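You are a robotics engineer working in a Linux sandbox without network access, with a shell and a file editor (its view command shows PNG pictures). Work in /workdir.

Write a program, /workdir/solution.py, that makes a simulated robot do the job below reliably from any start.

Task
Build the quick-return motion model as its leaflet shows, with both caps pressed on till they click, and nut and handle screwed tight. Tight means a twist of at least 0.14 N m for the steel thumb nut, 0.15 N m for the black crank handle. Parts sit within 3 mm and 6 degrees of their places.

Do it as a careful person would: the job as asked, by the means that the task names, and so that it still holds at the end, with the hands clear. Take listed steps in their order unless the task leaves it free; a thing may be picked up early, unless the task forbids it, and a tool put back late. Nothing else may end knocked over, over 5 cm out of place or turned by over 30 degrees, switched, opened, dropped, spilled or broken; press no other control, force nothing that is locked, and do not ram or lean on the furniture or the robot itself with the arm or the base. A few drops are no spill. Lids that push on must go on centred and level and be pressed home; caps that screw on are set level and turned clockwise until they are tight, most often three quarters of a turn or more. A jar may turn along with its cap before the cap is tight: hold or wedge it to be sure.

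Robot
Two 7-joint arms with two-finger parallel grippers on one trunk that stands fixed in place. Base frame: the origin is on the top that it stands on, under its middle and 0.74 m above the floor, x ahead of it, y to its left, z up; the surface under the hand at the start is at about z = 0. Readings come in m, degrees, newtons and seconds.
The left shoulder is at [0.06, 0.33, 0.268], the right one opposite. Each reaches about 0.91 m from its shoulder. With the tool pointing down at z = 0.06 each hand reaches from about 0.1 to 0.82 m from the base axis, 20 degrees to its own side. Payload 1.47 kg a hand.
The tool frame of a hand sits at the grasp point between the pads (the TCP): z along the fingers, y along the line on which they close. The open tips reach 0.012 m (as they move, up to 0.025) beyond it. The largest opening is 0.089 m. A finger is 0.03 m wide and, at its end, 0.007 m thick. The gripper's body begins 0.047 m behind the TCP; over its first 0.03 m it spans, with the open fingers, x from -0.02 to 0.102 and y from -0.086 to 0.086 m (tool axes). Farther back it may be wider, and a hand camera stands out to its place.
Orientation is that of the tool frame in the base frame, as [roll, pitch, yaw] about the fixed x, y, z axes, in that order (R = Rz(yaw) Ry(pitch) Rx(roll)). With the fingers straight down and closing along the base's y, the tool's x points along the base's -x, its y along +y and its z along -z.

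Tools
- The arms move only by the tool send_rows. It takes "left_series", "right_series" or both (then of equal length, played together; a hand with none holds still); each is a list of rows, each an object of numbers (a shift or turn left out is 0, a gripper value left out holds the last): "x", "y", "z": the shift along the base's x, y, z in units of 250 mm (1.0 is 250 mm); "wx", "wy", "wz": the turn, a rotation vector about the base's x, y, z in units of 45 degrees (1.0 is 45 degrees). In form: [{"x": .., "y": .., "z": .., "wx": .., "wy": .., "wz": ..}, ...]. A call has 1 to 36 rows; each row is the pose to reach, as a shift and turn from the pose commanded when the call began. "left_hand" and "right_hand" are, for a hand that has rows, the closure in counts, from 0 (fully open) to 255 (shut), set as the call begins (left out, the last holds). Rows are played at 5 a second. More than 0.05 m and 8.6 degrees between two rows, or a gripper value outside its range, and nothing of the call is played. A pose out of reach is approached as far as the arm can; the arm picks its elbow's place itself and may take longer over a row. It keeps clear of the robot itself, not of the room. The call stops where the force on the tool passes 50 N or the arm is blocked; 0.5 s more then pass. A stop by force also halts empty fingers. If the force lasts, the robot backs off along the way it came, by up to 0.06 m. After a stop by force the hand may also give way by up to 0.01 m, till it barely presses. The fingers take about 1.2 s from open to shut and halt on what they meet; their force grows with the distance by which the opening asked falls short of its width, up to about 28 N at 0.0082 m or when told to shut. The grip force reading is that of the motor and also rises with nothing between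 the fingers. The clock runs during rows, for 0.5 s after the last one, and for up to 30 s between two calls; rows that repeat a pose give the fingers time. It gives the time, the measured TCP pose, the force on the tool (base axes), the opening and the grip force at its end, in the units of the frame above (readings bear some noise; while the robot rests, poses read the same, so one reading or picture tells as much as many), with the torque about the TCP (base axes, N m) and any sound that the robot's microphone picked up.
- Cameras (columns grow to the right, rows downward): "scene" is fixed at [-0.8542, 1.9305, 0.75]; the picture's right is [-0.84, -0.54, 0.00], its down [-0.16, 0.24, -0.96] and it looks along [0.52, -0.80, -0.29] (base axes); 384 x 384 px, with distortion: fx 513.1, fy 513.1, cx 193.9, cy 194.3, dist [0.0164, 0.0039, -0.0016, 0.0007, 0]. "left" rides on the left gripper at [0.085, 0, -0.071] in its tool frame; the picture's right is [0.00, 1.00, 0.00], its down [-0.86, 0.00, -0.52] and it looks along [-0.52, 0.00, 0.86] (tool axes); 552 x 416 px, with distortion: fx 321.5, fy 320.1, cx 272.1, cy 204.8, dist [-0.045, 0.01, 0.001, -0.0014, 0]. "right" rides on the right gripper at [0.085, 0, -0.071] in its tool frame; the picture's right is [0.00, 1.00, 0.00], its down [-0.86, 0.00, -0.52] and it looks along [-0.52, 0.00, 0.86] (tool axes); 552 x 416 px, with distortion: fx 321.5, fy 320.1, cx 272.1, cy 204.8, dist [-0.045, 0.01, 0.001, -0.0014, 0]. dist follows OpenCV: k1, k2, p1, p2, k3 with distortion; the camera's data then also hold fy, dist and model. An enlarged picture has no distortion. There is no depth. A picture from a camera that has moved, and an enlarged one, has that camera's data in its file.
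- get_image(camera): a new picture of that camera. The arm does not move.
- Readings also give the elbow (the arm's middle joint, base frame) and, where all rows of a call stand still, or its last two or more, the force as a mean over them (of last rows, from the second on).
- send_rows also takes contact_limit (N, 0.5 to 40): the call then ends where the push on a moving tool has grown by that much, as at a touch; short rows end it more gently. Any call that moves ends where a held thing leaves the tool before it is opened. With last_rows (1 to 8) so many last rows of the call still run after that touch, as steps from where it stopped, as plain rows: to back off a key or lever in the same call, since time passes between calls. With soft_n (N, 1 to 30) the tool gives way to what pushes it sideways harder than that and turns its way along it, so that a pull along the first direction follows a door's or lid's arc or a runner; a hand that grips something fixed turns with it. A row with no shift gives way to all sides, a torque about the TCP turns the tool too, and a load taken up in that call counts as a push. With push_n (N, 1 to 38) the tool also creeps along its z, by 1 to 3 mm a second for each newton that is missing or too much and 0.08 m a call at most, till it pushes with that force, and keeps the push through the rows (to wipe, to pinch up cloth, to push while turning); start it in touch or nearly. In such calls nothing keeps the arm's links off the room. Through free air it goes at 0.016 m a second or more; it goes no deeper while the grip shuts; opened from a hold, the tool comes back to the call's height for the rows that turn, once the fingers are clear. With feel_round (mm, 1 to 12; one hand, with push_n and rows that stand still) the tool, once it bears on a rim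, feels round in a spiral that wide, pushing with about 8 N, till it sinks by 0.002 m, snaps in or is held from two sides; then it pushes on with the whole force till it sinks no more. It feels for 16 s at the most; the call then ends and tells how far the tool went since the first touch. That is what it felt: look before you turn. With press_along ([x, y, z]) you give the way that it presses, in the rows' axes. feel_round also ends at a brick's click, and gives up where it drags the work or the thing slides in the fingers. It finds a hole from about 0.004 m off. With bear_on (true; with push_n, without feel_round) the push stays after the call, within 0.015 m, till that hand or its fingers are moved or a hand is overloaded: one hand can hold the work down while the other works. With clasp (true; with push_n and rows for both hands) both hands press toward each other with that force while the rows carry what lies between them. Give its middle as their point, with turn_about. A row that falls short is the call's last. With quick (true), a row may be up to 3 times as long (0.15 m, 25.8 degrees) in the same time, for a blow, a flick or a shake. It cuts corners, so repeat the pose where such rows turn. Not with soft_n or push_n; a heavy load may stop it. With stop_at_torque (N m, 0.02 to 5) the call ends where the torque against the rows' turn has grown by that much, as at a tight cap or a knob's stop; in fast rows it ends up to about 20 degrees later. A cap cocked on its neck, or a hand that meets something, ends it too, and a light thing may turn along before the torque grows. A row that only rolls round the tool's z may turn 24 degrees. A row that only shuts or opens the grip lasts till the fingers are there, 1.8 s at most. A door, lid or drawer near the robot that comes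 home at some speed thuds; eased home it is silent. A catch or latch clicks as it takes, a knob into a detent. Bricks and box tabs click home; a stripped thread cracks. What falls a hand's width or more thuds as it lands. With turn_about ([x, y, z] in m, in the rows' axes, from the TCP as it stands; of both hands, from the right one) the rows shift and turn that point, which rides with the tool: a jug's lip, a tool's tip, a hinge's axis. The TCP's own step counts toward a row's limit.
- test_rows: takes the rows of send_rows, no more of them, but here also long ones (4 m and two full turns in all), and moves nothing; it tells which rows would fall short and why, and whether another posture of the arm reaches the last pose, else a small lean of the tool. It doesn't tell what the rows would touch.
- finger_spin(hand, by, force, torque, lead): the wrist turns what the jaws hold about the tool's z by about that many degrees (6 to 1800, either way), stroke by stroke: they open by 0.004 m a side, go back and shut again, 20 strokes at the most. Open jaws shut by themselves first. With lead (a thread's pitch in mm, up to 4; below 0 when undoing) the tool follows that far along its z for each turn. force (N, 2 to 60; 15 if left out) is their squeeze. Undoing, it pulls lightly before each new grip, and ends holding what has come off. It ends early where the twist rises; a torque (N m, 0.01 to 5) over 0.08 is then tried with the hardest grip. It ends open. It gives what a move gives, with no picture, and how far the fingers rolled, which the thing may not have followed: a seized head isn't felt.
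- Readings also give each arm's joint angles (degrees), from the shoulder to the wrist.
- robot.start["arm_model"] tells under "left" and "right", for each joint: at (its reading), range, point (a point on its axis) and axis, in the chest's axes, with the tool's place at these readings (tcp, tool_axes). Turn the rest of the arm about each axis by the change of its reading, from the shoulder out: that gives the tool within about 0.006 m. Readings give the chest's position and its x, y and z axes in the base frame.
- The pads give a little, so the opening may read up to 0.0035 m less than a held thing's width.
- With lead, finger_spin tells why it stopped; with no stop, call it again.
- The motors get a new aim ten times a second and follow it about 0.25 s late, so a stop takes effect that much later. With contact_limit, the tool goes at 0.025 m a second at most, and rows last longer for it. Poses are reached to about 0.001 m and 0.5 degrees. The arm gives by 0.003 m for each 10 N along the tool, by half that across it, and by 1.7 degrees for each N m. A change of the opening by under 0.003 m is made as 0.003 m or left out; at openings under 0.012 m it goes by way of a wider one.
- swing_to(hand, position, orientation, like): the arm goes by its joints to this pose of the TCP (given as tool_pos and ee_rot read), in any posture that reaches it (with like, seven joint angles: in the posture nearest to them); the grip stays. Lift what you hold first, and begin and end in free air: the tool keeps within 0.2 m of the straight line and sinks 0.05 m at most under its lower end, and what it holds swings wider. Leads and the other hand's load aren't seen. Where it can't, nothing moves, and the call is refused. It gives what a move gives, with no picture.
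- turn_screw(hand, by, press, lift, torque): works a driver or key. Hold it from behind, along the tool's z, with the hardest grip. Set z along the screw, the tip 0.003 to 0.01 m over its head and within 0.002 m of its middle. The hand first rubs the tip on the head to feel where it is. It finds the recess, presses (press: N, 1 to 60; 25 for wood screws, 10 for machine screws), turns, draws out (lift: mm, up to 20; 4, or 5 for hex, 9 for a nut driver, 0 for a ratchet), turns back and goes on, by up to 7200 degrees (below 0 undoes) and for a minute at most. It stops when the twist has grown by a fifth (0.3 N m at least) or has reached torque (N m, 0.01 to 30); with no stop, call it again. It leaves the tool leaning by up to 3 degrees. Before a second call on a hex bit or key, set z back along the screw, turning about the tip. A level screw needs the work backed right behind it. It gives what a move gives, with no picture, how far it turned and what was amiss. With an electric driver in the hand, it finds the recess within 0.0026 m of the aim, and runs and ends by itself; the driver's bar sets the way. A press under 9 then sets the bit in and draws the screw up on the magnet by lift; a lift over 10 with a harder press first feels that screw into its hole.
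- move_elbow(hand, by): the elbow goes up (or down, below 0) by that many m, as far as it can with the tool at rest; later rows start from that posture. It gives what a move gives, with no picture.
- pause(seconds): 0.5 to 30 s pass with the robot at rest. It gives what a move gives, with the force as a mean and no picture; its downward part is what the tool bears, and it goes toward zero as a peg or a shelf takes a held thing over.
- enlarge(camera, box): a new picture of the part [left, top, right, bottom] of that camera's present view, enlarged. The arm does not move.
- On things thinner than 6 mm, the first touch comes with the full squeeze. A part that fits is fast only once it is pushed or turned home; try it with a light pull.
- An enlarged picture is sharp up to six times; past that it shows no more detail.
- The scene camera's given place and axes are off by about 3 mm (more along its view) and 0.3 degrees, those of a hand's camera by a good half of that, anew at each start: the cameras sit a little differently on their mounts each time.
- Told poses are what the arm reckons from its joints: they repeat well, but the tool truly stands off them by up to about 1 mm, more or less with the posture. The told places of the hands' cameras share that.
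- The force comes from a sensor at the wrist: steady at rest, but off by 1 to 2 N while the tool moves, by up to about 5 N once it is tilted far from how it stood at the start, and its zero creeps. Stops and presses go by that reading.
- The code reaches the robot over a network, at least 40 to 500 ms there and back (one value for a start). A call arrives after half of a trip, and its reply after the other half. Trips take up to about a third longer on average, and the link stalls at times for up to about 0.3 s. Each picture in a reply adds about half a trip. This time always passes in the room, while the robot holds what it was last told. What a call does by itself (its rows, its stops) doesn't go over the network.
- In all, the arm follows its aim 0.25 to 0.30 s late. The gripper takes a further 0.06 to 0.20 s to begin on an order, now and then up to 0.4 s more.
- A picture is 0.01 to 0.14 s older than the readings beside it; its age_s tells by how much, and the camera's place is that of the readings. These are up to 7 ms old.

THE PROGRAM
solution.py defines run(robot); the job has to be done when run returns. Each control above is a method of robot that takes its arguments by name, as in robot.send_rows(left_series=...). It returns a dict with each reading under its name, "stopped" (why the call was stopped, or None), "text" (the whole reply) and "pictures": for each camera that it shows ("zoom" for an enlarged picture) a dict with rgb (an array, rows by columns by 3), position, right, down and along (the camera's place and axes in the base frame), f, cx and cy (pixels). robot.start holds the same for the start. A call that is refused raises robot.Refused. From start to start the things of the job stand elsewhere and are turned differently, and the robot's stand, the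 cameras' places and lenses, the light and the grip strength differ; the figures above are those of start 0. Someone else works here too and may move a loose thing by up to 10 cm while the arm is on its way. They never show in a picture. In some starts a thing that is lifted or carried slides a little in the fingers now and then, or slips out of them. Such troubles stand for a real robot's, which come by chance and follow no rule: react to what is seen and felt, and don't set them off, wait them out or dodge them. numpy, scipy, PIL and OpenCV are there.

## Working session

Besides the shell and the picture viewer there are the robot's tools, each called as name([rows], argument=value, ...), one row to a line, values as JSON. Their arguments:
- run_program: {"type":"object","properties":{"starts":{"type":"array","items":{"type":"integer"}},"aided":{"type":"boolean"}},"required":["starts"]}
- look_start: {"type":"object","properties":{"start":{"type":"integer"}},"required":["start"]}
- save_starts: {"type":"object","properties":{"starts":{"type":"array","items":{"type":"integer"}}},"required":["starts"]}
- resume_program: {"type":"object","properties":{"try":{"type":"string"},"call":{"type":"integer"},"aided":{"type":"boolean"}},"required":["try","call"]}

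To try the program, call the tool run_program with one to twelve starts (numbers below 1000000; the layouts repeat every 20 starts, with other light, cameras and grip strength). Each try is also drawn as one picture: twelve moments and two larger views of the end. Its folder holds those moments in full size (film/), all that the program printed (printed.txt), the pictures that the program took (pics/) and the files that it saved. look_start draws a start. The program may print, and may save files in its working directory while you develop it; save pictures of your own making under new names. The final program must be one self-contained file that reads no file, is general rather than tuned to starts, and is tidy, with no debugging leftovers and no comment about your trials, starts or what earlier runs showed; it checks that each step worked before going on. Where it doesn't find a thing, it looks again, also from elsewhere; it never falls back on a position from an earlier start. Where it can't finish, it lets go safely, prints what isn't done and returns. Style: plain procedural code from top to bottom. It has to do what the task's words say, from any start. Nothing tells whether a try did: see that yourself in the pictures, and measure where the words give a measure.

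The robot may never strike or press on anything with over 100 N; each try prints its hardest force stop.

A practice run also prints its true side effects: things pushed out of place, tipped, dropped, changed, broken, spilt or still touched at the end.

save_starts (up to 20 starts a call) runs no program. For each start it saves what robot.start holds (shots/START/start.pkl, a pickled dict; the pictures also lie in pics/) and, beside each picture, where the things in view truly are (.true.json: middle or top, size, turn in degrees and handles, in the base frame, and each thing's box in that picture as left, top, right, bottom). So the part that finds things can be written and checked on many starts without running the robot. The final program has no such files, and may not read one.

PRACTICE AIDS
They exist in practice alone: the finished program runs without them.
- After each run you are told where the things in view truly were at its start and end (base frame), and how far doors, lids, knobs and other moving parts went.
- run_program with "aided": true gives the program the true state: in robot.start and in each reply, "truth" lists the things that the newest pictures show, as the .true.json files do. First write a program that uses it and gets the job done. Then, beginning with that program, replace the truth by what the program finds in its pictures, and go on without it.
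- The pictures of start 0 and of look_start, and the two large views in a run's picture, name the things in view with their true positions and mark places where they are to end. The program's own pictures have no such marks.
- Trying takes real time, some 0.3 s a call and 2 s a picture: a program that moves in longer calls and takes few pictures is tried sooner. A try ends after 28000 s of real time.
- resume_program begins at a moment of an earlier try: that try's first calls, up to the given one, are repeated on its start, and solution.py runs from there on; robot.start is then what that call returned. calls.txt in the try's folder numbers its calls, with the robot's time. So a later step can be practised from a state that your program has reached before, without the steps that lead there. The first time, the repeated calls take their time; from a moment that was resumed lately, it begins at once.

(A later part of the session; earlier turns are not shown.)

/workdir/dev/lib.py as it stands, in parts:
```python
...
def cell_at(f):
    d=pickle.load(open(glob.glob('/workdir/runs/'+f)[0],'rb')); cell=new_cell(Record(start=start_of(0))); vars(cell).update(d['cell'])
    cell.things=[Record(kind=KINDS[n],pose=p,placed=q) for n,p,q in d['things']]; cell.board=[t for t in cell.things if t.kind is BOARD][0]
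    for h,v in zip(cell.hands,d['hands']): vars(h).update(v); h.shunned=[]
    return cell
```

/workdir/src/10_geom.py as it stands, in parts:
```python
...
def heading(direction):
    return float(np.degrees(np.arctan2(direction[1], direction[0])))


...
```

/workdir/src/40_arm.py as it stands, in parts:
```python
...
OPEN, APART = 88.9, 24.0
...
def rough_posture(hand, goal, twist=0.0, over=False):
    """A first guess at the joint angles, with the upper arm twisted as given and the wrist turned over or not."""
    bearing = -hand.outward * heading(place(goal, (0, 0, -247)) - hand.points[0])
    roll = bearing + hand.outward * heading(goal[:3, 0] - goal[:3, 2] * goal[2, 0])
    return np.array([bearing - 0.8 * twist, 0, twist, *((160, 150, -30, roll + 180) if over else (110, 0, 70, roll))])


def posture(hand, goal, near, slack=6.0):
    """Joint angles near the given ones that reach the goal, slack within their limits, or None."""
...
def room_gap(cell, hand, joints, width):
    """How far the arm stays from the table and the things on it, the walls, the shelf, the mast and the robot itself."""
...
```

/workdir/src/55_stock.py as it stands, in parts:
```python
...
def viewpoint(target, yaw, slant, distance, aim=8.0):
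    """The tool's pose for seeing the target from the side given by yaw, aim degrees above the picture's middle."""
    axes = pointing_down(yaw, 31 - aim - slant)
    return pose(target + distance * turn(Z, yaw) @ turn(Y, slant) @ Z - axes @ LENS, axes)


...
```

resume_program(try="048_start101", call=180, aided=true)

```text
start 101: the program ran to its end; ended at 414 s after 74 calls; force stops 0; side effects: none; picture: runs/049_start101/film.png
truly, at the start (base frame, m): motion board middle [0.281, 0.054, 0.028], turned -87.0 degrees; blue crank wheel middle [0.206, 0.369, 0.027], turned -8.0 degrees; orange timing pin middle [0.359, 0.287, 0.026], turned -138.0 degrees; yellow slotted arm middle [0.457, 0.437, 0.02], turned -28.0 degrees; brass slide block middle [0.29, 0.29, 0.013], turned -7.0 degrees; guide rail middle [0.343, -0.209, 0.015], turned 11.0 degrees; guide rail middle [0.487, -0.375, 0.006], turned -93.0 degrees; green ram middle [0.474, -0.255, 0.03], turned -89.0 degrees; black link middle [0.225, -0.346, 0.021], turned -4.0 degrees; curved red arrow middle [0.257, -0.189, 0.014], turned -135.0 degrees; double red arrow middle [0.345, -0.363, 0.014], turned -173.0 degrees; white push cap middle [0.226, 0.234, 0.007], turned -50.0 degrees; white push cap middle [0.478, 0.393, 0.015], turned 177.0 degrees; steel thumb nut middle [0.428, 0.36, 0.015], turned 112.0 degrees; black crank handle middle [0.333, 0.384, 0.019], turned 106.0 degrees; motion model leaflet middle [0.624, 0.04, 0.133], turned -90.0 degrees
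truly, at the end (base frame, m): motion board middle [0.281, 0.054, 0.028], turned -87.0 degrees; blue crank wheel middle [0.312, 0.085, 0.038], turned -87.0 degrees; orange timing pin middle [0.279, 0.084, 0.026], turned -142.0 degrees; yellow slotted arm middle [0.334, 0.087, 0.048], turned -75.0 degrees; brass slide block middle [0.334, 0.087, 0.042], turned -75.0 degrees; guide rail middle [0.343, -0.209, 0.015], turned 11.0 degrees; guide rail middle [0.487, -0.375, 0.006], turned -93.0 degrees; green ram middle [0.474, -0.255, 0.03], turned -89.0 degrees; black link middle [0.225, -0.346, 0.021], turned -4.0 degrees; curved red arrow middle [0.257, -0.189, 0.014], turned -135.0 degrees; double red arrow middle [0.345, -0.363, 0.014], turned -173.0 degrees; white push cap middle [0.226, 0.234, 0.007], turned -50.0 degrees; white push cap middle [0.478, 0.393, 0.015], turned 177.0 degrees; steel thumb nut middle [0.428, 0.36, 0.015], turned 112.0 degrees; black crank handle middle [0.333, 0.384, 0.019], turned 106.0 degrees; parts board middle [0.323, 0.41, 0.014], turned -81.0 degrees
Not fitted: guide rail, guide rail, ram, link, push cap, push cap, crank handle, thumb nut, double arrow, curved arrow
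```

```bash
cd /workdir && cut -c1-170 runs/049_start101/log.txt | grep -v "adjust True"
```

```text
 180    0 STEP slide block 0
 184  291  inspect slide block False [290.4 289.9  12.2] s0.00 err [ -6.6 213.9 -26.8] tilt 1/143 cpu 2.5
 195  305  inspect slide block True [297.2  76.6  39.4] s0.55 err [0.2 0.6 0.4] tilt 36/143 cpu 3.4
 195  305  plan right cost 3.71 open +18 pitch 30 lean 25 yaw 174 at [-0.  -0.5  5.9] cpu 5.5
 202  329   advance left -0.1 F [-1.7  0.   0.7] off [-0.22, 0.13]
 203  331  grip True w 19.9/20.0
 206  335   load e0.82 d [0.04, 0.06, 1.98] [ 0.2 -0.8 -0. ] err [ 0.3 -0.3 -0.8] tilt 36/144 cpu 0.3
 207  340    . swing_to {'hand': 'right'} | stopped (right hand): the held thing left the tool {} at [440.1  43.6  75.4] F [-1.6, 0.0, 0.2] M [0.0, -0.2, -0.08] w 0.0 rot
 209  344  CLEAR_AFTER_SLIP None
 214  351  inspect slide block False [450.2  53.4   5.1] s0.00 err [ 9.2 63.4  0.1] tilt 1/0 cpu 2.6
 226  365  inspect slide block True [441.6  -9.6   5.4] s0.66 err [0.6 0.4 0.4] tilt 0/0 cpu 1.0
 226  365  plan left cost 2.85 open +18 pitch 0 lean 0 yaw -57 at [0.  0.  4.5] cpu 2.5
 233  382   advance left -0.3 F [-0.4 -0.3 -0.8] off [-0.33, -0.17]
 234  384  grip True w 19.9/20.0
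 237  388   load e0.78 d [-0.15, 0.03, -0.05] [0.  0.5 0. ] err [-0.3  0.2  0.5] tilt 0/0 cpu 0.2
 241  392   seat True board e0.72 d[ 0.6 -0.6  0.8] wheel e0.60 d[ 0.2 -0.1  0.9] d arm e0.68 d[-0.1 -0.5  0.7] cpu 0.7
 243  395   load e0.76 d [0.02, 0.03, 0.02] [ 0. -0. -0.] err [0.3 0.2 0.3] tilt 0/1 cpu 0.2
 245  402   advance left 0.6 F [-0.3 -0.3  0.2] off [0.19, -0.3]
 245  402   slide_on True short 5 height -1.4 goal z 66.8 err [ 0.1  0.3 -2.9] tilt 0/1
 252  410   true_pose e0.64 d [ 0.1 -0.   0.7] [-0.3 -0.  -0.3] err [ 0.2 -0.7  0.8] tilt 0/0 arm [0]
 252  410  seated True e0.37 d [-0.1  0.4 -0. ] truth vs seat err [ 0.1 -0.7  0.1] tilt 0/0
 254  414 END real 117 cpu 24 rss 254
```

```bash
cd /workdir && cut -c1-150 runs/048_start112/log.txt | awk '/STEP/{exit} {print}'
```

```text
   0    0   TRAVEL FAILED right [390.4 -33.8 327.5] -> [ 343.5 -330.   315.8] lean 31 yaw 0
  30   30   TRAVEL FAILED left [343.4 557.2 315.7] -> [ 253.5 -272.9  315.8] lean 31 yaw 0
  57   89  inspect crank wheel True [189.4 445.1  29.5] s0.44 err [ 2.4 -1.9  2.5] tilt 0/0 cpu 2.9
  65  106  inspect slotted arm True [218.8 585.6  23.4] s0.54 err [-0.2 -1.4 -1.6] tilt 7/9 cpu 4.1
  69  118  inspect ram True [ 392.9 -236.7   29.7] s0.58 err [-0.1  0.3 -0.3] tilt 0/0 cpu 1.8
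  74  130  inspect double arrow True [238.2 -73.5  13.5] s0.78 err [ 0.2 -0.5 -0.5] tilt 0/0 cpu 2.3
  80  143  inspect curved arrow True [ 286.4 -178.6   13.5] s0.70 err [-0.6 -0.6 -0.5] tilt 0/0 cpu 2.3
  84  152  inspect timing pin True [257.4 534.2  25.8] s0.68 err [ 0.4 -1.8 -0.2] tilt 0/0 cpu 1.7
  88  161  inspect slide block True [481.  469.4  17.9] s0.42 err [-1.   1.4  4.9] tilt 0/0 cpu 4.1
  95  187  inspect guide rail False [529.8  89.8   4.4] s0.12 err [337.8 261.8 -10.6] tilt 0/0 cpu 3.9
 101  197  inspect guide rail False [528.9 113.8   5.2] s0.08 err [336.9 285.8  -9.8] tilt 9/0 cpu 3.7
 112  210  inspect guide rail False [283.5  -6.2  25.2] s0.05 err [ 91.5 165.8  10.2] tilt 90/0 cpu 4.5
 119  224  inspect guide rail False [354.3  -5.6  24.9] s0.10 err [162.3 166.4   9.9] tilt 90/0 cpu 4.1
 135  255  inspect guide rail False [610.2 -28.6  16.9] s0.03 err [272.2 296.4   3.9] tilt 103/11 cpu 3.6
 141  265  inspect guide rail False [521.  242.6   9.2] s0.02 err [329.  414.6  -5.8] tilt 106/0 cpu 3.9
 150  282  inspect guide rail False [596.4 -40.1   9.5] s0.04 err [258.4 284.9  -3.5] tilt 103/11 cpu 3.8
 156  292  inspect guide rail False [517.9 154.6  15. ] s0.01 err [325.9 326.6  -0. ] tilt 90/0 cpu 3.4
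 157  298   TRAVEL FAILED left [521.1 134.5 136. ] -> [ 343.5 -242.9  315.8] lean 31 yaw 0
 184  331  inspect guide rail False [585.1 720.3   7. ] s0.00 err [393.1 892.3  -8. ] tilt 0/0 cpu 3.6
 190  342  inspect guide rail False [315.3  -5.5  24.9] s0.07 err [123.3 166.5   9.9] tilt 5/0 cpu 3.7
 196  353  inspect guide rail False [471.1 716.2  16. ] s0.00 err [279.1 888.2   1. ] tilt 0/0 cpu 2.8
 202  362  inspect guide rail False [448.1 716.2  16. ] s0.01 err [256.1 888.2   1. ] tilt 0/0 cpu 2.7
 280  447  inspect guide rail True [ 337.9 -325.6   13. ] s0.63 err [-0.1 -0.6 -0. ] tilt 13/11 cpu 2.9
 280  447    REFUSED swing_to it found no way there; nothing moved
 281  456    REFUSED swing_to it found no way there; nothing moved
 281  456   TRAVEL FAILED right [ 349.8 -342.2  215.7] -> [ 324.  -299.7  121.2] lean 21 yaw -28
 286  461  inspect link False [ 365.2 -321.6    8.4] s0.05 err [102.2 -56.6 -12.6] tilt 30/0 cpu 2.3
 290  470  inspect link False [267.5  -6.6  26. ] s0.06 err [  4.5 258.4   5. ] tilt 53/0 cpu 1.5
 294  477  inspect link False [284.7  -6.4  26.6] s0.04 err [ 21.7 258.6   5.6] tilt 52/0 cpu 1.5
 300  487  inspect link False [372.7  -6.2  25.4] s0.09 err [109.7 258.8   4.4] tilt 43/0 cpu 2.4
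 313  505  inspect link False [519.8 213.    3. ] s0.01 err [256.8 478.  -18. ] tilt 0/0 cpu 2.0
 318  514  inspect link False [519.8 188.4   3. ] s0.02 err [256.8 453.4 -18. ] tilt 0/0 cpu 1.9
 323  522  inspect link False [520.  357.7   3. ] s0.00 err [257.  622.7 -18. ] tilt 0/0 cpu 2.0
 328  530  inspect link False [514.5 346.1  23.1] s0.01 err [251.5 611.1   2.1] tilt 20/0 cpu 1.9
 328  530   TRAVEL FAILED left [526.2 329.3 143.1] -> [ 343.5 -242.9  315.8] lean 31 yaw 0
 354  558  inspect link False [319.   -8.1  19. ] s0.03 err [ 56.  256.9  -2. ] tilt 0/0 cpu 2.6
 359  566  inspect link False [359.1  -7.3  28. ] s0.03 err [ 96.1 257.7   7. ] tilt 0/0 cpu 2.3
 364  574  inspect link False [378.5  -7.4  19. ] s0.02 err [115.5 257.6  -2. ] tilt 0/0 cpu 2.4
 364  574    REFUSED swing_to it found no way there; nothing moved
 365  579    REFUSED swing_to it found no way there; nothing moved
 365  579   TRAVEL FAILED right [393.4   6.8 215.3] -> [245.5 -47.7 131.6] lean 21 yaw 57
 370  587  inspect link False [271.2  -8.7  19. ] s0.08 err [  8.2 256.3  -2. ] tilt 0/0 cpu 1.4
 448  663  inspect link True [ 263.3 -265.3   20.9] s0.50 err [ 0.3 -0.3 -0.1] tilt 0/0 cpu 1.5
 452  674  inspect crank handle True [372.4 473.5  20.1] s0.45 err [ 0.4 -1.5  1.1] tilt 0/0 cpu 1.0
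 456  683  inspect push cap True [464.9 580.8  15.8] s0.53 err [-1.1  0.8  0.8] tilt 0/0 cpu 1.0
 460  692  inspect push cap False [406.6 563.4  26.4] s0.05 err [-59.4 -16.6  11.4] tilt 90/0 cpu 1.9
 464  700  inspect push cap True [441.9 436.7  14.4] s0.57 err [-1.1  0.7 -0.6] tilt 0/0 cpu 0.8
 468  709  inspect thumb nut True [401.2 567.9  14. ] s0.41 err [-1.8 -0.1 -1. ] tilt 0/0 cpu 1.2
 468  709 stock True cpu 321 board [319.1 157.1  -0. ] -89.8 leaf [532.1 205.1] [array([ 1. ,  0.1, -1.7]), array([-0.9, -0.9,  0.8])]
```

```bash
cd /workdir && cat src/45_travel.py
```

```text
# ---------------------------------------------------------------- getting about

ASIDE = ((0, 110, 70), (90, 60, 110), (40, 240, 140))
PARKING = ((400, 340, 320), (350, 500, 320), (220, 620, 320), (330, 340, 440), (60, 700, 330), (470, 400, 420))


def standing(cell):
    """The things whose place is known and that no hand holds."""
    return [thing for thing in cell.things if thing.pose is not None and all(thing is not h.load for h in cell.hands)]


def screens(cell, thing):
    """The models and poses of the fitted parts, which may hide some of the thing."""
    return [(other.kind.model, other.pose) for other in standing(cell) if other.placed and other is not thing]


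def surroundings(things, near=None):
    """What a hand must not touch, all or near a point: points on the things, and the boards as slabs."""
    points = np.vstack([np.zeros((0, 3))] + [place(thing.pose, thing.kind.cloud) for thing in things])
    return Record(points=points if near is None else points[np.linalg.norm(points - near, axis=1) < 190],
                  slabs=[(inverse(thing.pose), thing.kind.slab[None]) for thing in things if thing.kind.slab is not None])


def boxes_gap(around, frame, boxes):
    """How far boxes in the frame stay from the table and the surroundings; 10 stands for more."""
    corners = place(frame, box_corners(boxes).reshape(-1, 3))
    gap = min([10.0, corners[:, 2].min()] + [box_gaps(slab, place(back, corners)).min() for back, slab in around.slabs])
    points = place(inverse(frame), around.points[around.points[:, 2] > corners[:, 2].min() - gap])
    for group in (boxes[:6], boxes[6:]):
        if gap > 0 and len(group):
            near = points[((points > group[:, 0].min(0) - gap) & (points < group[:, 1].max(0) + gap)).all(1)]
            gap = min(gap, box_gaps(group, near).min(initial=gap))
    return gap


def hand_gap(around, tool, width, margin=0.0):
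    """How far the hand stays from the surroundings when it is grown sideways by the margin."""
    return boxes_gap(around, tool, hand_boxes(round(width)) + np.array([[-margin, -margin, 0], [margin, margin, 0]]))


def is_free(around, hand, tool, margin):
    """Whether the hand and what it holds keep the margin from the surroundings."""
    if hand.load is not None:
        frame, kind = tool @ hand.in_hand, hand.load.kind
        lowest = place(frame, kind.cloud[::10])[:, 2].min()
        points = place(inverse(frame), around.points[around.points[:, 2] > lowest - margin])
        if lowest < BOARD_TOP + margin or inside(kind.model.bodies, points, 2.9).any():
            return False
    return hand_gap(around, tool, hand.width) > margin


def steps_between(first, last):
    count = 2 + int(np.abs((last - first) * (1, 1, 1, 1, 0.5, 0.5, 0.5)).max() / 3)
    return np.linspace(first, last, count + 1)[1:]


def way_is_clear(cell, hand, around, first, last):
    """Whether the arm can go by its joints from one posture to the other, past the other arm if that has to stay."""
    other, top = other_hand(cell, hand), around.points[:, 2].max(initial=60) + 20
    margin = min(4.0, room_gap(cell, hand, hand.joints, hand.width) - 1)
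    for joints in steps_between(first, last):
        tool = arm_chain(hand, joints)[0]
        if room_gap(cell, hand, joints, hand.width) < margin or \
                (other.bearing and arms_gap(hand, joints, other, other.joints) < APART / 2) or \
                (hand_points(hand, tool, hand.width)[:, 2].min() < top and not is_free(around, hand, tool, 3)):
            return False
    return True


def detours(hand, tool, joints):
    """Stops out from the arm's base, above the pose and toward the arm's own side, in the same posture.

    They come as lists of (tool pose, joint angles).
    """
    lowest, out = hand_points(hand, tool, hand.width)[:, 2].min(), (tool[:3, 3] - hand.points[0]) * (1, 1, 0)
    shifts = [120 * unit(out) + 50 * Z] * bool(np.linalg.norm(out) < 200)
    shifts += [(level - lowest) * Z for level in (110, 200, 290) if level > lowest + 10]
    vias = [shifted(tool, shift) for shift in shifts + [(x, y * hand.outward, z) for x, y, z in ASIDE]]
    stops = [(via, posture(hand, via, joints)) for via in vias]
    return [[]] + [[stop] for stop in stops if stop[1] is not None]


def routes(cell, hand, goal, joints):
    """Clear ways to the goal, the most direct first, as lists of (tool pose, joint angles)."""
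    around = surroundings(standing(cell))

    @functools.cache
    def is_clear(first, last):
        return way_is_clear(cell, hand, around, np.array(first), np.array(last))

    def ways():
        yield []
        leaves, comes = detours(hand, hand.tool, hand.joints), detours(hand, goal, joints)
        for i, k in sorted(itertools.product(range(len(leaves)), range(len(comes))), key=sum)[1:]:
            yield leaves[i] + comes[k]
        for (x, y, z), yaw in itertools.product(((370, 150, 260), (380, 300, 380)), (0, 70, -70)):
            station = pose((x, y * hand.outward, z), pointing_down(yaw))
            for leave, come in itertools.product(leaves[:3], comes[:3]):
                yield leave + [(station, posture(hand, station, rough_posture(hand, station)))] + come

    for vias in ways():
        postures = [hand.joints] + [angles for _, angles in vias] + [joints]
        if all(angles is not None for angles in postures) and \
                all(is_clear(tuple(a), tuple(b)) for a, b in zip(postures, postures[1:])):
            yield vias + [(goal, joints)]


def postures_along(hand, way):
    stops = [hand.joints] + [joints for _, joints in way]
    return [joints for a, b in zip(stops, stops[1:]) for joints in steps_between(a, b)[::-2]]


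def parking_poses(hand):
    return [pose((x, y * hand.outward, z), pointing_down(heading((x - 60, (y - 330) * hand.outward)))) for x, y, z in PARKING]


def back_away(cell, hand):
    """Shifts the tool a little, without turning it, to where its arm is farther from the other; tells whether it did."""
    other, around = other_hand(cell, hand), surroundings(standing(cell))

    def gap(joints):
        return arms_gap(hand, joints, other, other.joints)

    goals = [shifted(hand.tool, shift) for shift in itertools.product((-80, 0, 80), (-80, 0, 80), (0, 60))]
    stops = [(goal, posture(hand, goal, hand.joints)) for goal in goals]
    for goal, joints in sorted((stop for stop in stops if stop[1] is not None), key=lambda stop: -gap(stop[1])):
        if gap(joints) > gap(hand.joints) + 15 and min(map(gap, steps_between(hand.joints, joints))) > gap(hand.joints) - 3 \
                and way_is_clear(cell, hand, around, hand.joints, joints):
            return follow(cell, hand, [(goal, joints)])
    return False


def make_room(cell, hand, postures):
    """Parks the other arm if it is in the way of these postures; tells whether they are free."""
    other = other_hand(cell, hand)

    def gap(other_joints):
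        return min(arms_gap(hand, joints, other, other_joints) for joints in postures)

    if other.bearing or gap(other.joints) > 25:
        return True
    while arms_gap(hand, hand.joints, other, other.joints) < 90 and back_away(cell, other):
        continue
    stops = [(goal, reach(cell, other, goal, other.width, margin=20)) for goal in parking_poses(other)]
    stops = [(min(gap(joints), 70), goal, joints) for goal, joints in stops if joints is not None]
    for room, goal, joints in sorted(stops, key=lambda stop: -stop[0]):
        for way in itertools.islice(routes(cell, other, goal, joints), 12 * (room > 25)):
            if min(arms_gap(other, angles, hand, hand.joints) for angles in postures_along(other, way)) > \
                    min(15, arms_gap(other, other.joints, hand, hand.joints) - 3) and follow(cell, other, way):
                return True
    return False


def follow(cell, hand, way):
    """Swings the arm from stop to stop; a short leg that it won't swing is gone gently in a straight line."""
    for goal, joints in way:
        try:
            stopped = swing(cell, hand, goal, joints)["stopped"]
        except cell.robot.Refused:
            stopped = (not is_close(hand, goal) or np.abs(joints - hand.joints)[:4].max() > 40
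                       or move(cell, hand, goal, 5, contact_limit=8)["stopped"])
        if stopped:
            return False
    return np.linalg.norm(hand.tool[:3, 3] - way[-1][0][:3, 3]) < 5


def travel(cell, hand, goal, final=None, width=None):
    """Takes the tool to the goal through free air; tells whether it got there. A posture that fails is shunned.

    The posture suits the final pose, if one is given, to which the tool is to go on with that width of opening.
    """
    final, stops = (goal, []) if final is None else (final, [(goal, hand.width), (final @ BACK, hand.width)])
    for _ in range(3):
        joints, began = reach(cell, hand, final, width or hand.width, stops=stops), hand.joints
        if joints is None:
            break
        for way in itertools.islice(routes(cell, hand, goal, posture(hand, goal, joints)), 6):
            if make_room(cell, hand, postures_along(hand, way)) and follow(cell, hand, way):
                return True
            if np.abs(hand.joints - began).max() > 1:
                break
        hand.shunned.append(joints)
    return False
```

```bash
cd /workdir && cat src/40_arm.py; sed -n 1,45p runs/048_start112/calls.txt | tr '\n' ';'; cat dev/mock.py
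```

```text
# ---------------------------------------------------------------- the arms and the room

OPEN, APART = 88.9, 24.0
LENS = np.array([85.0, 0.0, -70.5])
SIGHT = unit([-0.517, 0.0, 0.856])
MAST = np.array([[(-110, -50, -9), (50, 50, 52)], [(-110, -38, 52), (38, 38, 91)], [(-110, -22, 91), (69, 22, 105)],
                 [(-220, -25, 105), (12, 25, 900)]], float)
MAST_BAR = np.array(list(itertools.product((17, 30, 43, 56, 69), range(-22, 23, 11), (91, 105))), float)
CORNERS = np.array(list(itertools.product((False, True), repeat=3)))


class Slip(Exception):
    """A part has left the fingers unasked."""


def pointing_down(yaw, lean=0.0):
    """Tool axes with the camera on the side given by yaw; a positive lean turns the camera's view downward."""
    return turn(Z, yaw) @ turn(Y, -lean) @ np.diag([1.0, -1.0, -1.0])


def finger_tip(width):
    """How far the finger tips reach beyond the tool point at this opening."""
    return np.sqrt(55.0 ** 2 - (width / 2 - 9) ** 2) - 29.5


@functools.cache
def hand_boxes(width):
    """The hand as boxes (low corner, high corner) in the tool's frame; the first two are the pads."""
    tip, gap = finger_tip(width), width / 2
    finger = [[(-15.5, gap, tip - 40), (15.5, gap + 7, tip)],
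              [(-8, gap + 7, tip - 42), (8, gap + 14, tip - 9)],
              [(-14, gap, tip - 55), (14, gap + 22, tip - 39)],
              [(-7, 30, -88), (7, 54 + 0.38 * width, tip - 52)]]
    boxes = [np.sort(np.array(box, float) * (1, side, 1), axis=0) for box in finger for side in (1, -1)]
    return np.array(boxes + [[(-25, -52, -80), (25, 52, -46)], [(-38, -52, -175), (38, 52, -80)],
                             [(-56, -17, -119), (-28, 17, -81)], [(76, -13, -99), (112, 13, -63)],
                             [(30, -6, -124), (80, 6, -86)]])


def box_corners(boxes):
    return np.where(CORNERS, boxes[..., 1:, :], boxes[..., :1, :])


def box_gaps(boxes, points):
    """The distance from each point to the nearest box; negative inside one."""
    beyond = np.maximum(boxes[:, None, 0] - points, points - boxes[:, None, 1])
    return (np.linalg.norm(np.maximum(beyond, 0), axis=2) + np.minimum(beyond.max(2), 0)).min(0)


def new_hand(name, start):
    chain, chest = start["arm_model"][name], np.array(start["chest position"]) * 1000
    return Record(name=name, zero=np.array(chain["at"]), limits=np.array(chain["range"]), axes=unit(chain["axis"]),
                  points=np.array(chain["point"]) * 1000 + chest, outward=1 if name == "left" else -1,
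                  home=pose(np.array(chain["tcp"]) * 1000 + chest,
                            Rotation.from_matrix(np.transpose(chain["tool_axes"])).as_matrix()),
                  focal=start["pictures"][name]["f"],
                  centre=(start["pictures"][name]["cx"], start["pictures"][name]["cy"]), load=None, tint=np.ones(3),
                  calibrated=False, bearing=False, shunned=[], fumbles=0,
                  mount=pose(LENS, np.c_[Y, np.cross(SIGHT, Y), SIGHT]))


def other_hand(cell, hand):
    return cell.hands[hand is cell.hands[0]]


def release(hand):
    """Counts the held part as left where it is."""
    if hand.load is not None:
        hand.load.pose, hand.load = hand.tool @ hand.in_hand, None


def take_readings(cell, reply):
    for hand in cell.hands:
        hand.tool = pose(np.array(reply[hand.name + "_tool_pos"]) * 1000,
                         Rotation.from_euler("xyz", reply[hand.name + "_ee_rot"], degrees=True).as_matrix())
        hand.joints = np.array(reply[hand.name + "_joint angles"])
        hand.width = reply[hand.name + "_gripper_width"] * 1000
        hand.force = np.array(reply[hand.name + "_contact_force"])
        hand.moment = np.array(reply[hand.name + "_moment"])
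    cell.heard += str(reply.get("heard", ""))
    for hand in cell.hands:
        if hand.load is not None and abs(hand.width - hand.squeezed) > 4:
            thing = hand.load
            release(hand)
            raise Slip(thing)
    return reply


def arm_chain(hand, joints):
    """The tool's pose, and a point on and the direction of each joint's axis."""
    links = np.tile(np.eye(4), (7, 1, 1))
    links[:, :3, :3] = turn(hand.axes, joints - hand.zero)
    links[:, :3, 3] = hand.points - np.einsum("kij,kj->ki", links[:, :3, :3], hand.points)
    links = np.array(list(itertools.accumulate(links, np.matmul)))
    return (links[-1] @ hand.home, np.einsum("kij,kj->ki", links[:, :3, :3], hand.points) + links[:, :3, 3],
            np.einsum("kij,kj->ki", links[:, :3, :3], hand.axes))


def rough_posture(hand, goal, twist=0.0, over=False):
    """A first guess at the joint angles, with the upper arm twisted as given and the wrist turned over or not."""
    bearing = -hand.outward * heading(place(goal, (0, 0, -247)) - hand.points[0])
    roll = bearing + hand.outward * heading(goal[:3, 0] - goal[:3, 2] * goal[2, 0])
    return np.array([bearing - 0.8 * twist, 0, twist, *((160, 150, -30, roll + 180) if over else (110, 0, 70, roll))])


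def posture(hand, goal, near, slack=6.0):
    """Joint angles near the given ones that reach the goal, slack within their limits, or None."""
    joints, moving = np.array(near, float), [0, 1, 3, 4, 5, 6]
    for _ in range(16):
        tool, points, axes = arm_chain(hand, joints)
        miss = np.append(goal[:3, 3] - tool[:3, 3], 300 * cv2.Rodrigues(goal[:3, :3] @ tool[:3, :3].T)[0])
        if np.linalg.norm(miss) < 0.3:
            joints = (joints + 180) % 360 - 180
            room = np.minimum(joints - hand.limits[:, 0], hand.limits[:, 1] - joints)
            return joints if room.min() > slack else None
        effect = np.vstack([np.einsum("kij,kj->ik", cross_matrix(axes), tool[:3, 3] - points), 300 * axes.T])[:, moving]
        step = np.degrees(np.linalg.solve(effect.T @ effect + 60 * np.eye(6), effect.T @ miss))
        joints[moving] += step / max(1, np.abs(step).max() / 25)
    return None


def arm_balls(hand, joints):
    """Centres and radii of balls that fill the arm from the shoulder to the gripper, and the tool's pose."""
    tool, points, _ = arm_chain(hand, joints)
    spine = np.array([points[1], points[2], points[3], points[4], points[6], place(tool, (0, 0, -110))])
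    centres, index, _ = spread(spine[:-1], spine[1:], 40)
    return centres, np.array([85.0, 80.0, 80.0, 60.0, 52.0])[index], tool


def hand_points(hand, tool, width):
    """Corners of the hand and points of what it holds."""
    points = box_corners(hand_boxes(round(width))).reshape(-1, 3)
    if hand.load is not None:
        points = np.vstack([points, place(hand.in_hand, hand.load.kind.cloud[::25])])
    return place(tool, points)


def room_gap(cell, hand, joints, width):
    """How far the arm stays from the table and the things on it, the walls, the shelf, the mast and the robot itself."""
    centres, radii, tool = arm_balls(hand, joints)
    extras = hand_points(hand, tool, width)
    points, sizes = np.vstack([centres, extras]), np.r_[radii, np.zeros(len(extras))]
    walls = np.array([[(735, -2e3, -9), (2e3, 2e3, 2e3)], [(-2e3, -2e3, -9), (2e3, cell.wall, 2e3)],
                      [(490, -2e3, 640), (2e3, 2e3, 2e3)]])
    leaflet = np.array([[(0, -cell.leaflet_reach, 0), (150, cell.leaflet_reach, 300)]])
    gaps = np.min([box_gaps(walls, points), box_gaps(MAST, place(inverse(cell.mast), points)),
                   box_gaps(leaflet, place(inverse(cell.leaflet @ pose(axes=turn(Y, LEAFLET_LEAN))), points)),
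                   np.linalg.norm(points - other_hand(cell, hand).points[0], axis=1) - 112], axis=0)
    feet = np.array([arm.points[0] * (1, 1, 0) + (0, 0, z) for arm in cell.hands for z in range(20, 280, 40)])
    own = np.linalg.norm(points[len(centres) - 4:, None] - feet, axis=2).min(1) - 52 - sizes[len(centres) - 4:]
    shoulder = np.linalg.norm(centres[-4:] - hand.points[0], axis=1) - 160
    bar = box_gaps(hand_boxes(round(width)), place(inverse(tool) @ cell.mast, MAST_BAR))
    low = centres[:, 2] - radii < 75
    things = [(box_gaps(thing.kind.model.bounds[None], place(inverse(thing.pose), centres[low])) - radii[low]).min()
              for thing in (standing(cell) if low.any() else ())]
    return min((gaps - sizes).min(), own.min(), shoulder.min(), bar.min(), (centres[:, 2] - radii).min() - 20, *things)


def arms_gap(hand, joints, other, other_joints):
    """How far the two arms beyond their shoulders, and what they hold, stay from each other."""
    balls = []
    for arm, angles in ((hand, joints), (other, other_joints)):
        centres, radii, tool = arm_balls(arm, angles)
        extras = hand_points(arm, tool, arm.width)[::3]
        balls.append((np.vstack([centres[3:], extras]), np.r_[np.minimum(radii[3:], 60), np.full(len(extras), 12.0)]))
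    (mine, my_radii), (theirs, their_radii) = balls
    return (np.linalg.norm(mine[:, None] - theirs, axis=2) - my_radii[:, None] - their_radii).min()


def is_close(hand, goal):
    return bool(np.linalg.norm((goal - hand.tool)[:3, 3]) < 160 and turn_size(goal[:3, :3] @ hand.tool[:3, :3].T) < 25)


def reach(cell, hand, goal, width, margin=6.0, spare=0.0, stops=()):
    """Joint angles for the goal that keep the margin from the room and let the wrist turn by spare, or None.

    The same posture has to serve at the stops nearby: rows of (tool pose, opening).
    Where the work is cramped against the arm's own base, the wrist may turn over.
    """
    def has_room(joints, opening, apart=APART / 2 + 2):
        return (joints is not None and room_gap(cell, hand, joints, opening) > margin
                and not (other.bearing and arms_gap(hand, joints, other, other.joints) < apart))

    other, span = other_hand(cell, hand), np.linalg.norm(place(goal, (0, 0, -247)) - hand.points[0])
    if span > 720:
        return None
    wrists = (False, True) if cell.cramped and span < 260 else (False,)
    guesses = [rough_posture(hand, goal, twist, over) for over in wrists for twist in (0, 35, -35, 70, -70)]
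    for guess in [hand.joints] * is_close(hand, goal) + guesses:
        joints = posture(hand, goal, guess)
        if joints is None or abs(joints[6]) > 171 - spare or any(np.abs(joints - bad).max() < 8 for bad in hand.shunned):
            continue
        if has_room(joints, width, APART) and all(has_room(posture(hand, stop, joints), opening) for stop, opening in stops):
            return joints
    return None


def rows_along(poses, origin):
    """Poses as rows of send_rows: shifts and turns from the origin."""
    rows = []
    for frame in poses:
        shift = (frame[:3, 3] - origin[:3, 3]) / 250
        rotation = Rotation.from_matrix(frame[:3, :3] @ origin[:3, :3].T).as_rotvec(degrees=True) / 45
        rows.append(dict(zip(("x", "y", "z", "wx", "wy", "wz"), map(float, np.r_[shift, rotation]))))
    return rows


def between(first, last, share):
    rotation = Rotation.from_matrix(last[:3, :3] @ first[:3, :3].T).as_rotvec()
    return pose(first[:3, 3] + share * (last[:3, 3] - first[:3, 3]),
                Rotation.from_rotvec(share * rotation).as_matrix() @ first[:3, :3])


def move(cell, hand, goal, step=30.0, width=None, rest=0, **options):
    """Moves the tool in a straight line, step mm a row; the fingers go to the width as it starts."""
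    origin = hand.tool
    count = max(np.linalg.norm(goal[:3, 3] - origin[:3, 3]) / step, turn_size(goal[:3, :3] @ origin[:3, :3].T) / min(step, 7))
    count = int(np.clip(np.ceil(count), 1, 36 - rest))
    rows = rows_along([between(origin, goal, (i + 1) / count) for i in range(count)] + [goal] * rest, origin)
    if width is not None:
        options[hand.name + "_hand"] = int(np.clip(round(255 * (1 - width / OPEN)), 0, 255))
    return take_readings(cell, cell.robot.send_rows(**{hand.name + "_series": rows}, **options))


def set_fingers(cell, hand, width):
    return move(cell, hand, hand.tool, width=width)


def swing(cell, hand, goal, joints):
    angles = Rotation.from_matrix(goal[:3, :3]).as_euler("xyz", degrees=True)
    return take_readings(cell, cell.robot.swing_to(hand=hand.name, position=(goal[:3, 3] / 1000).tolist(),
                                                   orientation=angles.tolist(), like=joints.tolist()))
1 3.3 s swing_to;2 3.6 s enlarge;3 4.0 s enlarge;4 4.5 s enlarge;5 5.0 s enlarge;6 5.5 s enlarge;7 5.9 s enlarge;8 10.5 s swing_to;9 12.1 s swing_to;10 12.4 s enlarge;11 12.9 s enlarge;12 13.3 s enlarge;13 13.8 s enlarge;14 14.3 s enlarge;15 14.7 s enlarge;16 17.2 s swing_to;17 19.5 s swing_to;18 19.8 s enlarge;19 20.3 s enlarge;20 20.7 s enlarge;21 21.2 s enlarge;22 21.6 s enlarge;23 22.1 s enlarge;24 29.5 s swing_to;25 29.8 s enlarge;26 30.3 s enlarge;27 30.8 s enlarge;28 31.2 s enlarge;29 31.7 s enlarge;30 32.1 s enlarge;31 36.1 s swing_to;32 36.4 s enlarge;33 36.9 s enlarge;34 37.4 s enlarge;35 37.8 s enlarge;36 38.3 s enlarge;37 38.8 s enlarge;38 43.7 s swing_to;39 44.1 s enlarge;40 44.6 s enlarge;41 45.0 s enlarge;42 45.5 s enlarge;43 46.0 s enlarge;44 46.4 s enlarge;45 50.1 s swing_to;# kinematic stand-in: no vision, no physics
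__name__='x'; exec(open('/workdir/dev/p1.py').read())
import os
class Mock:
    class Refused(Exception): pass
    def __init__(s,cell): s.cell=cell; s.n=0; s.dist=0
    def swing_to(s,hand,position,orientation,like):
        h=s.cell.hands[hand=='right']; s.dist+=np.abs(np.array(like)-h.joints).max(); h.joints=np.array(like); h.tool=arm_chain(h,h.joints)[0]; s.n+=1; return dict(stopped=None)
def take_readings(cell,r):
    if 'left_tool_pos' in r:
        for h in cell.hands: h.joints=np.array(r[h.name+'_joint angles']); h.tool=arm_chain(h,h.joints)[0]; h.width=OPEN; h.force=np.zeros(3)
    return r
OUT=[]
def ik7(hand,goal):
    j=hand.joints.copy()
    for _ in range(60):
        tool,points,axes=arm_chain(hand,j); miss=np.append(goal[:3,3]-tool[:3,3],300*cv2.Rodrigues(goal[:3,:3]@tool[:3,:3].T)[0])
        if np.linalg.norm(miss)<0.3: return j if (j>hand.limits[:,0]).all() and (j<hand.limits[:,1]).all() else None
        E=np.vstack([np.einsum("kij,kj->ik",cross_matrix(axes),tool[:3,3]-points),300*axes.T]); st=np.degrees(np.linalg.solve(E.T@E+60*np.eye(7),E.T@miss)); j=j+st/max(1,np.abs(st).max()/5)
def move(cell,hand,goal,step=30,width=None,rest=0,**o):
    q=ik7(hand,goal)
    if q is None: OUT.append('[NOIK %s]'%hand.joints.round())
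    else:
        hand.joints=q; g=room_gap(cell,hand,q,hand.width); a=arms_gap(hand,q,other_hand(cell,hand),other_hand(cell,hand).joints)
        if g<0 or a<5: OUT.append('[gap %.0f %.0f %s %s l%.0f %s]'%(g,a,sys._getframe(1).f_code.co_name,goal[:3,3].round(),lean_of(goal),q.round()))
    hand.tool=goal
    if 'push_n' in o: cell.heard+='snap'; hand.force=Z*o['push_n']
    if width is not None: hand.width=width if width>0 else getattr(cell,"want",0)*(sys._getframe(2).f_code.co_name=="grip")
    return dict(stopped=None,text='click')
def look(cell,hand,*a): return Record(camera=camera_of(hand,hand.tool))
def refine(model,frame,*a,**k): return frame
def support(*a): return Record(edges=1,score=1)
def inspect(cell,thing): return bool(close_views(cell,place(thing.pose,thing.kind.cloud[::10]),32,3.5)) or OUT.append('[NOVIEW]') or True
def measure_load(cell,hand): pass
def screw_on(cell,hand,l): return True
def true_pose(cell,thing,frame,views): return frame,1
def wrap(name):
    def deco(w):
        f=globals()[name]; globals()[name]=lambda *a,**k:w(f,*a,**k)
    return deco
@wrap('grip')
def _(f,cell,thing,p):
    cell.want=p.width; OUT.append('%s%.1f'%(p.hand.name[0],p.cost)+('+%d'%round(p.opening-p.width) if p.opening-p.width<17 else '')+('p%.0f'%lean_of(p.frame) if lean_of(p.frame)>1 else '')); return f(cell,thing,p)
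@wrap('travel')
def _(f,cell,hand,goal,*a):
    n=len(hand.shunned); r=f(cell,hand,goal,*a)
    if not r and len(hand.shunned)>n: 
        j=hand.shunned[n]; ws=list(routes(cell,hand,goal,j)); o=other_hand(cell,hand)
        OUT.append('[T%s %s]'%(hand.name[0],'noroute' if not ws else 'arm%.0f'%max(min(arms_gap(hand,q,o,o.joints) for q in postures_along(hand,w)) for w in ws))); cell.failed=(hand,goal)
    return r
@wrap('put_down')
def _(f,cell,hand):
    th=hand.load; r=f(cell,hand); OUT.append('lay' if r else '[NOLAY]')
    if r:
        t=tilt_of(th.pose); z=th.pose[:3,2]; w=Z if t<45 else -Z if t>135 else unit(z*(1,1,0)); th.pose=turned_about(th.pose,middle_of(th),turn_onto(z,w)); th.pose=shifted(th.pose,-Z*height_over_floor(standing(cell),th.kind,th.pose)); OUT.append('%.0f'%t)
    return r
@wrap('shove')
def _(f,cell,th):
    a=middle_of(th); r=f(cell,th); OUT.append('shove %s %s'%(r,(middle_of(th)-a).round()))
    if r and (tilt_of(th.pose)<50 or 'arrow' in th.kind.name): th.pose=turned_about(th.pose,middle_of(th),turn_onto(th.pose[:3,2],Z)); th.pose=shifted(th.pose,-Z*height_over_floor(standing(cell),th.kind,th.pose))
    return r
for nm in ('hand_over','steady_arm','line_up','check_seated','press_on','adjust'):
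    @wrap(nm)
    def _(f,*a,nm=nm):
        r=f(*a)
        if not r: OUT.append('[no %s]'%nm)
        return r
if os.environ.get('PM'):
    @wrap('seating_now')
    def _(f,cell,hand,seat):
        r=f(cell,hand,seat)
        if r is None:
            for a in hand.load.kind.alike:
                t=seat.pose@a@inverse(hand.in_hand)
                if lean_of(t)<40: print(hand.name,t[:3,3],heading(t[:3,0]),lean_of(t),[[None if q is None else round(room_gap(cell,hand,q,hand.grip_width+6)) for q in [posture(hand,t@pose((0,0,-b)),tw) for tw in (0,35,-35,70,-70)]] for b in (0,45)],len(hand.shunned),hand_gap(surroundings(standing(cell)),t,hand.grip_width+6))
        return r
for s in map(int,sys.argv[1:]):
    cell=cell_of(s); cell.robot=Mock(cell); OUT.clear(); t=time.time()
    for k,n in STEPS:
        OUT.append('| '+k.name.split()[-1][:3]); t1=time.time()
        if not fit_part(cell,k,n):
            th=[t for t in cell.things if t.kind is k and not t.placed][0]; OUT.append('FAIL(%.0f at %s)'%(tilt_of(th.pose),middle_of(th).round())); th.pose=seat_of(cell,k,n).pose; th.placed=True
            for h in cell.hands: h.load=None; h.width=OPEN; h.bearing=False
        if os.environ.get("V"): print(" ".join(OUT[-30:])[-300:],flush=True)
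        if time.time()-t1>12: OUT.append('%.0fs'%(time.time()-t1))
    o=[]
    for x in OUT:
        if x not in o[-4:] or x[0]=='|': o.append(x)
    print(s%20,'%.0fs %d'%(time.time()-t,cell.robot.n),' '.join(o),flush=True)
```

```bash
cd /workdir && cat dev/p1.py | head -40; ls shots; cat > dev/q27.py <<'EOF'
import sys; args=sys.argv[1:]
exec(open('/workdir/dev/lib.py').read())
c=cell_at('048_start112/'+sorted(x for x in __import__('os').listdir('/workdir/runs/048_start112') if x[0]=='c' and x.endswith('pkl'))[0])
print(c.wall,c.middle,[h.points[0] for h in c.hands],heading(c.mast[:3,0]))
h=c.hands[1]; h.shunned=[]
for x,y in ((380,-330),(290,-273),(380,-243),(380,-110),(290,-33)):
    g=viewpoint(np.array([x,y,0]),0,0,420,0)
    print(x,y,[(None if j is None else (j.round().tolist(),round(room_gap(c,h,j,OPEN)))) for j in [posture(h,g,rough_posture(h,g,t)) for t in (0,35,-35,70,-70)]])
EOF
python3 dev/q27.py
```

```text
exec(open('/workdir/dev/lib.py').read())
KINDS={k.name:k for k in list(NAMES.values())+[REST,HOLDER]}
def cell_of(s):
    cell=new_cell(Record(start=start_of(0))); d=pickle.load(open((glob.glob(f'/workdir/runs/01[789]_start{s}/final.pkl')+['/workdir/runs/022_start15/c0064.pkl'])[0],'rb'))
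    vars(cell).update(d['cell']); cell.leaflet_reach=LEAFLET_WIDTH/2+12; cell.things=[Record(kind=KINDS[n],pose=p,placed=q) for n,p,q in d['things']]; cell.board=[t for t in cell.things if t.kind is BOARD][0]
    for t in cell.things:
        if t.kind.fixed: t.pose=pose(t.pose[:3,3]*(1,1,t.kind in (REST,HOLDER)), turn(Z,heading(t.pose[:3,0])))
    return cell
if __name__=='__main__':
  for s in map(int,sys.argv[1:]):
    cell=cell_of(s); out=[]
    for k,n in STEPS:
        th=[t for t in cell.things if t.kind is k and not t.placed][0]; seat=seat_of(cell,k,n); t=time.time(); p=plan_pick(cell,th,seat)
        if p is None: out.append('%s NONE(%.0f) %.0fs'%(k.name[-5:],tilt_of(th.pose),time.time()-t))
        else:
            w=seating(p.hand,k,inverse(p.frame),p.width,seat,surroundings([o for o in cell.things if o is not th],seat.pose[:3,3]),reach_checker(cell))
            out.append('%s %s%.1f+%d p%.0f %s %.0fs'%(k.name[-5:],p.hand.name[0],p.cost,p.opening-p.width,lean_of(p.frame),'LAY(%.0f)'%tilt_of(th.pose) if w is None else 's%d'%w.short,time.time()-t))
        th.pose=seat.pose; th.placed=True
    print(s,' | '.join(out))
0
1
10
11
12
13
14
15
16
17
18
19
2
3
4
5
6
7
8
9
-472.94042869866246 157.05957130133757 [array([ 60. , 330. , 267.9]), array([  60. , -330. ,  267.9])] 0.0
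380 -330 [([0.0, -69.0, 0.0, 161.0, 0.0, 57.0, 0.0], 55), None, None, None, None]
290 -273 [([38.0, -88.0, 0.0, 163.0, -19.0, 81.0, 37.0], -117), None, None, None, None]
380 -243 [([26.0, -63.0, 0.0, 158.0, -15.0, 57.0, 31.0], -47), None, None, None, None]
380 -110 [([51.0, -41.0, 0.0, 146.0, -28.0, 57.0, 62.0], -80), ([5.0, -52.0, 35.0, 147.0, 13.0, 53.0, 29.0], 40), ([106.0, -54.0, -35.0, 142.0, -59.0, 85.0, 87.0], -155), None, None]
290 -33 [([75.0, -34.0, 0.0, 140.0, -32.0, 69.0, 85.0], -90), ([28.0, -44.0, 35.0, 141.0, -3.0, 60.0, 60.0], -33), ([126.0, -45.0, -35.0, 136.0, -54.0, 91.0, 104.0], -96), None, None]
```

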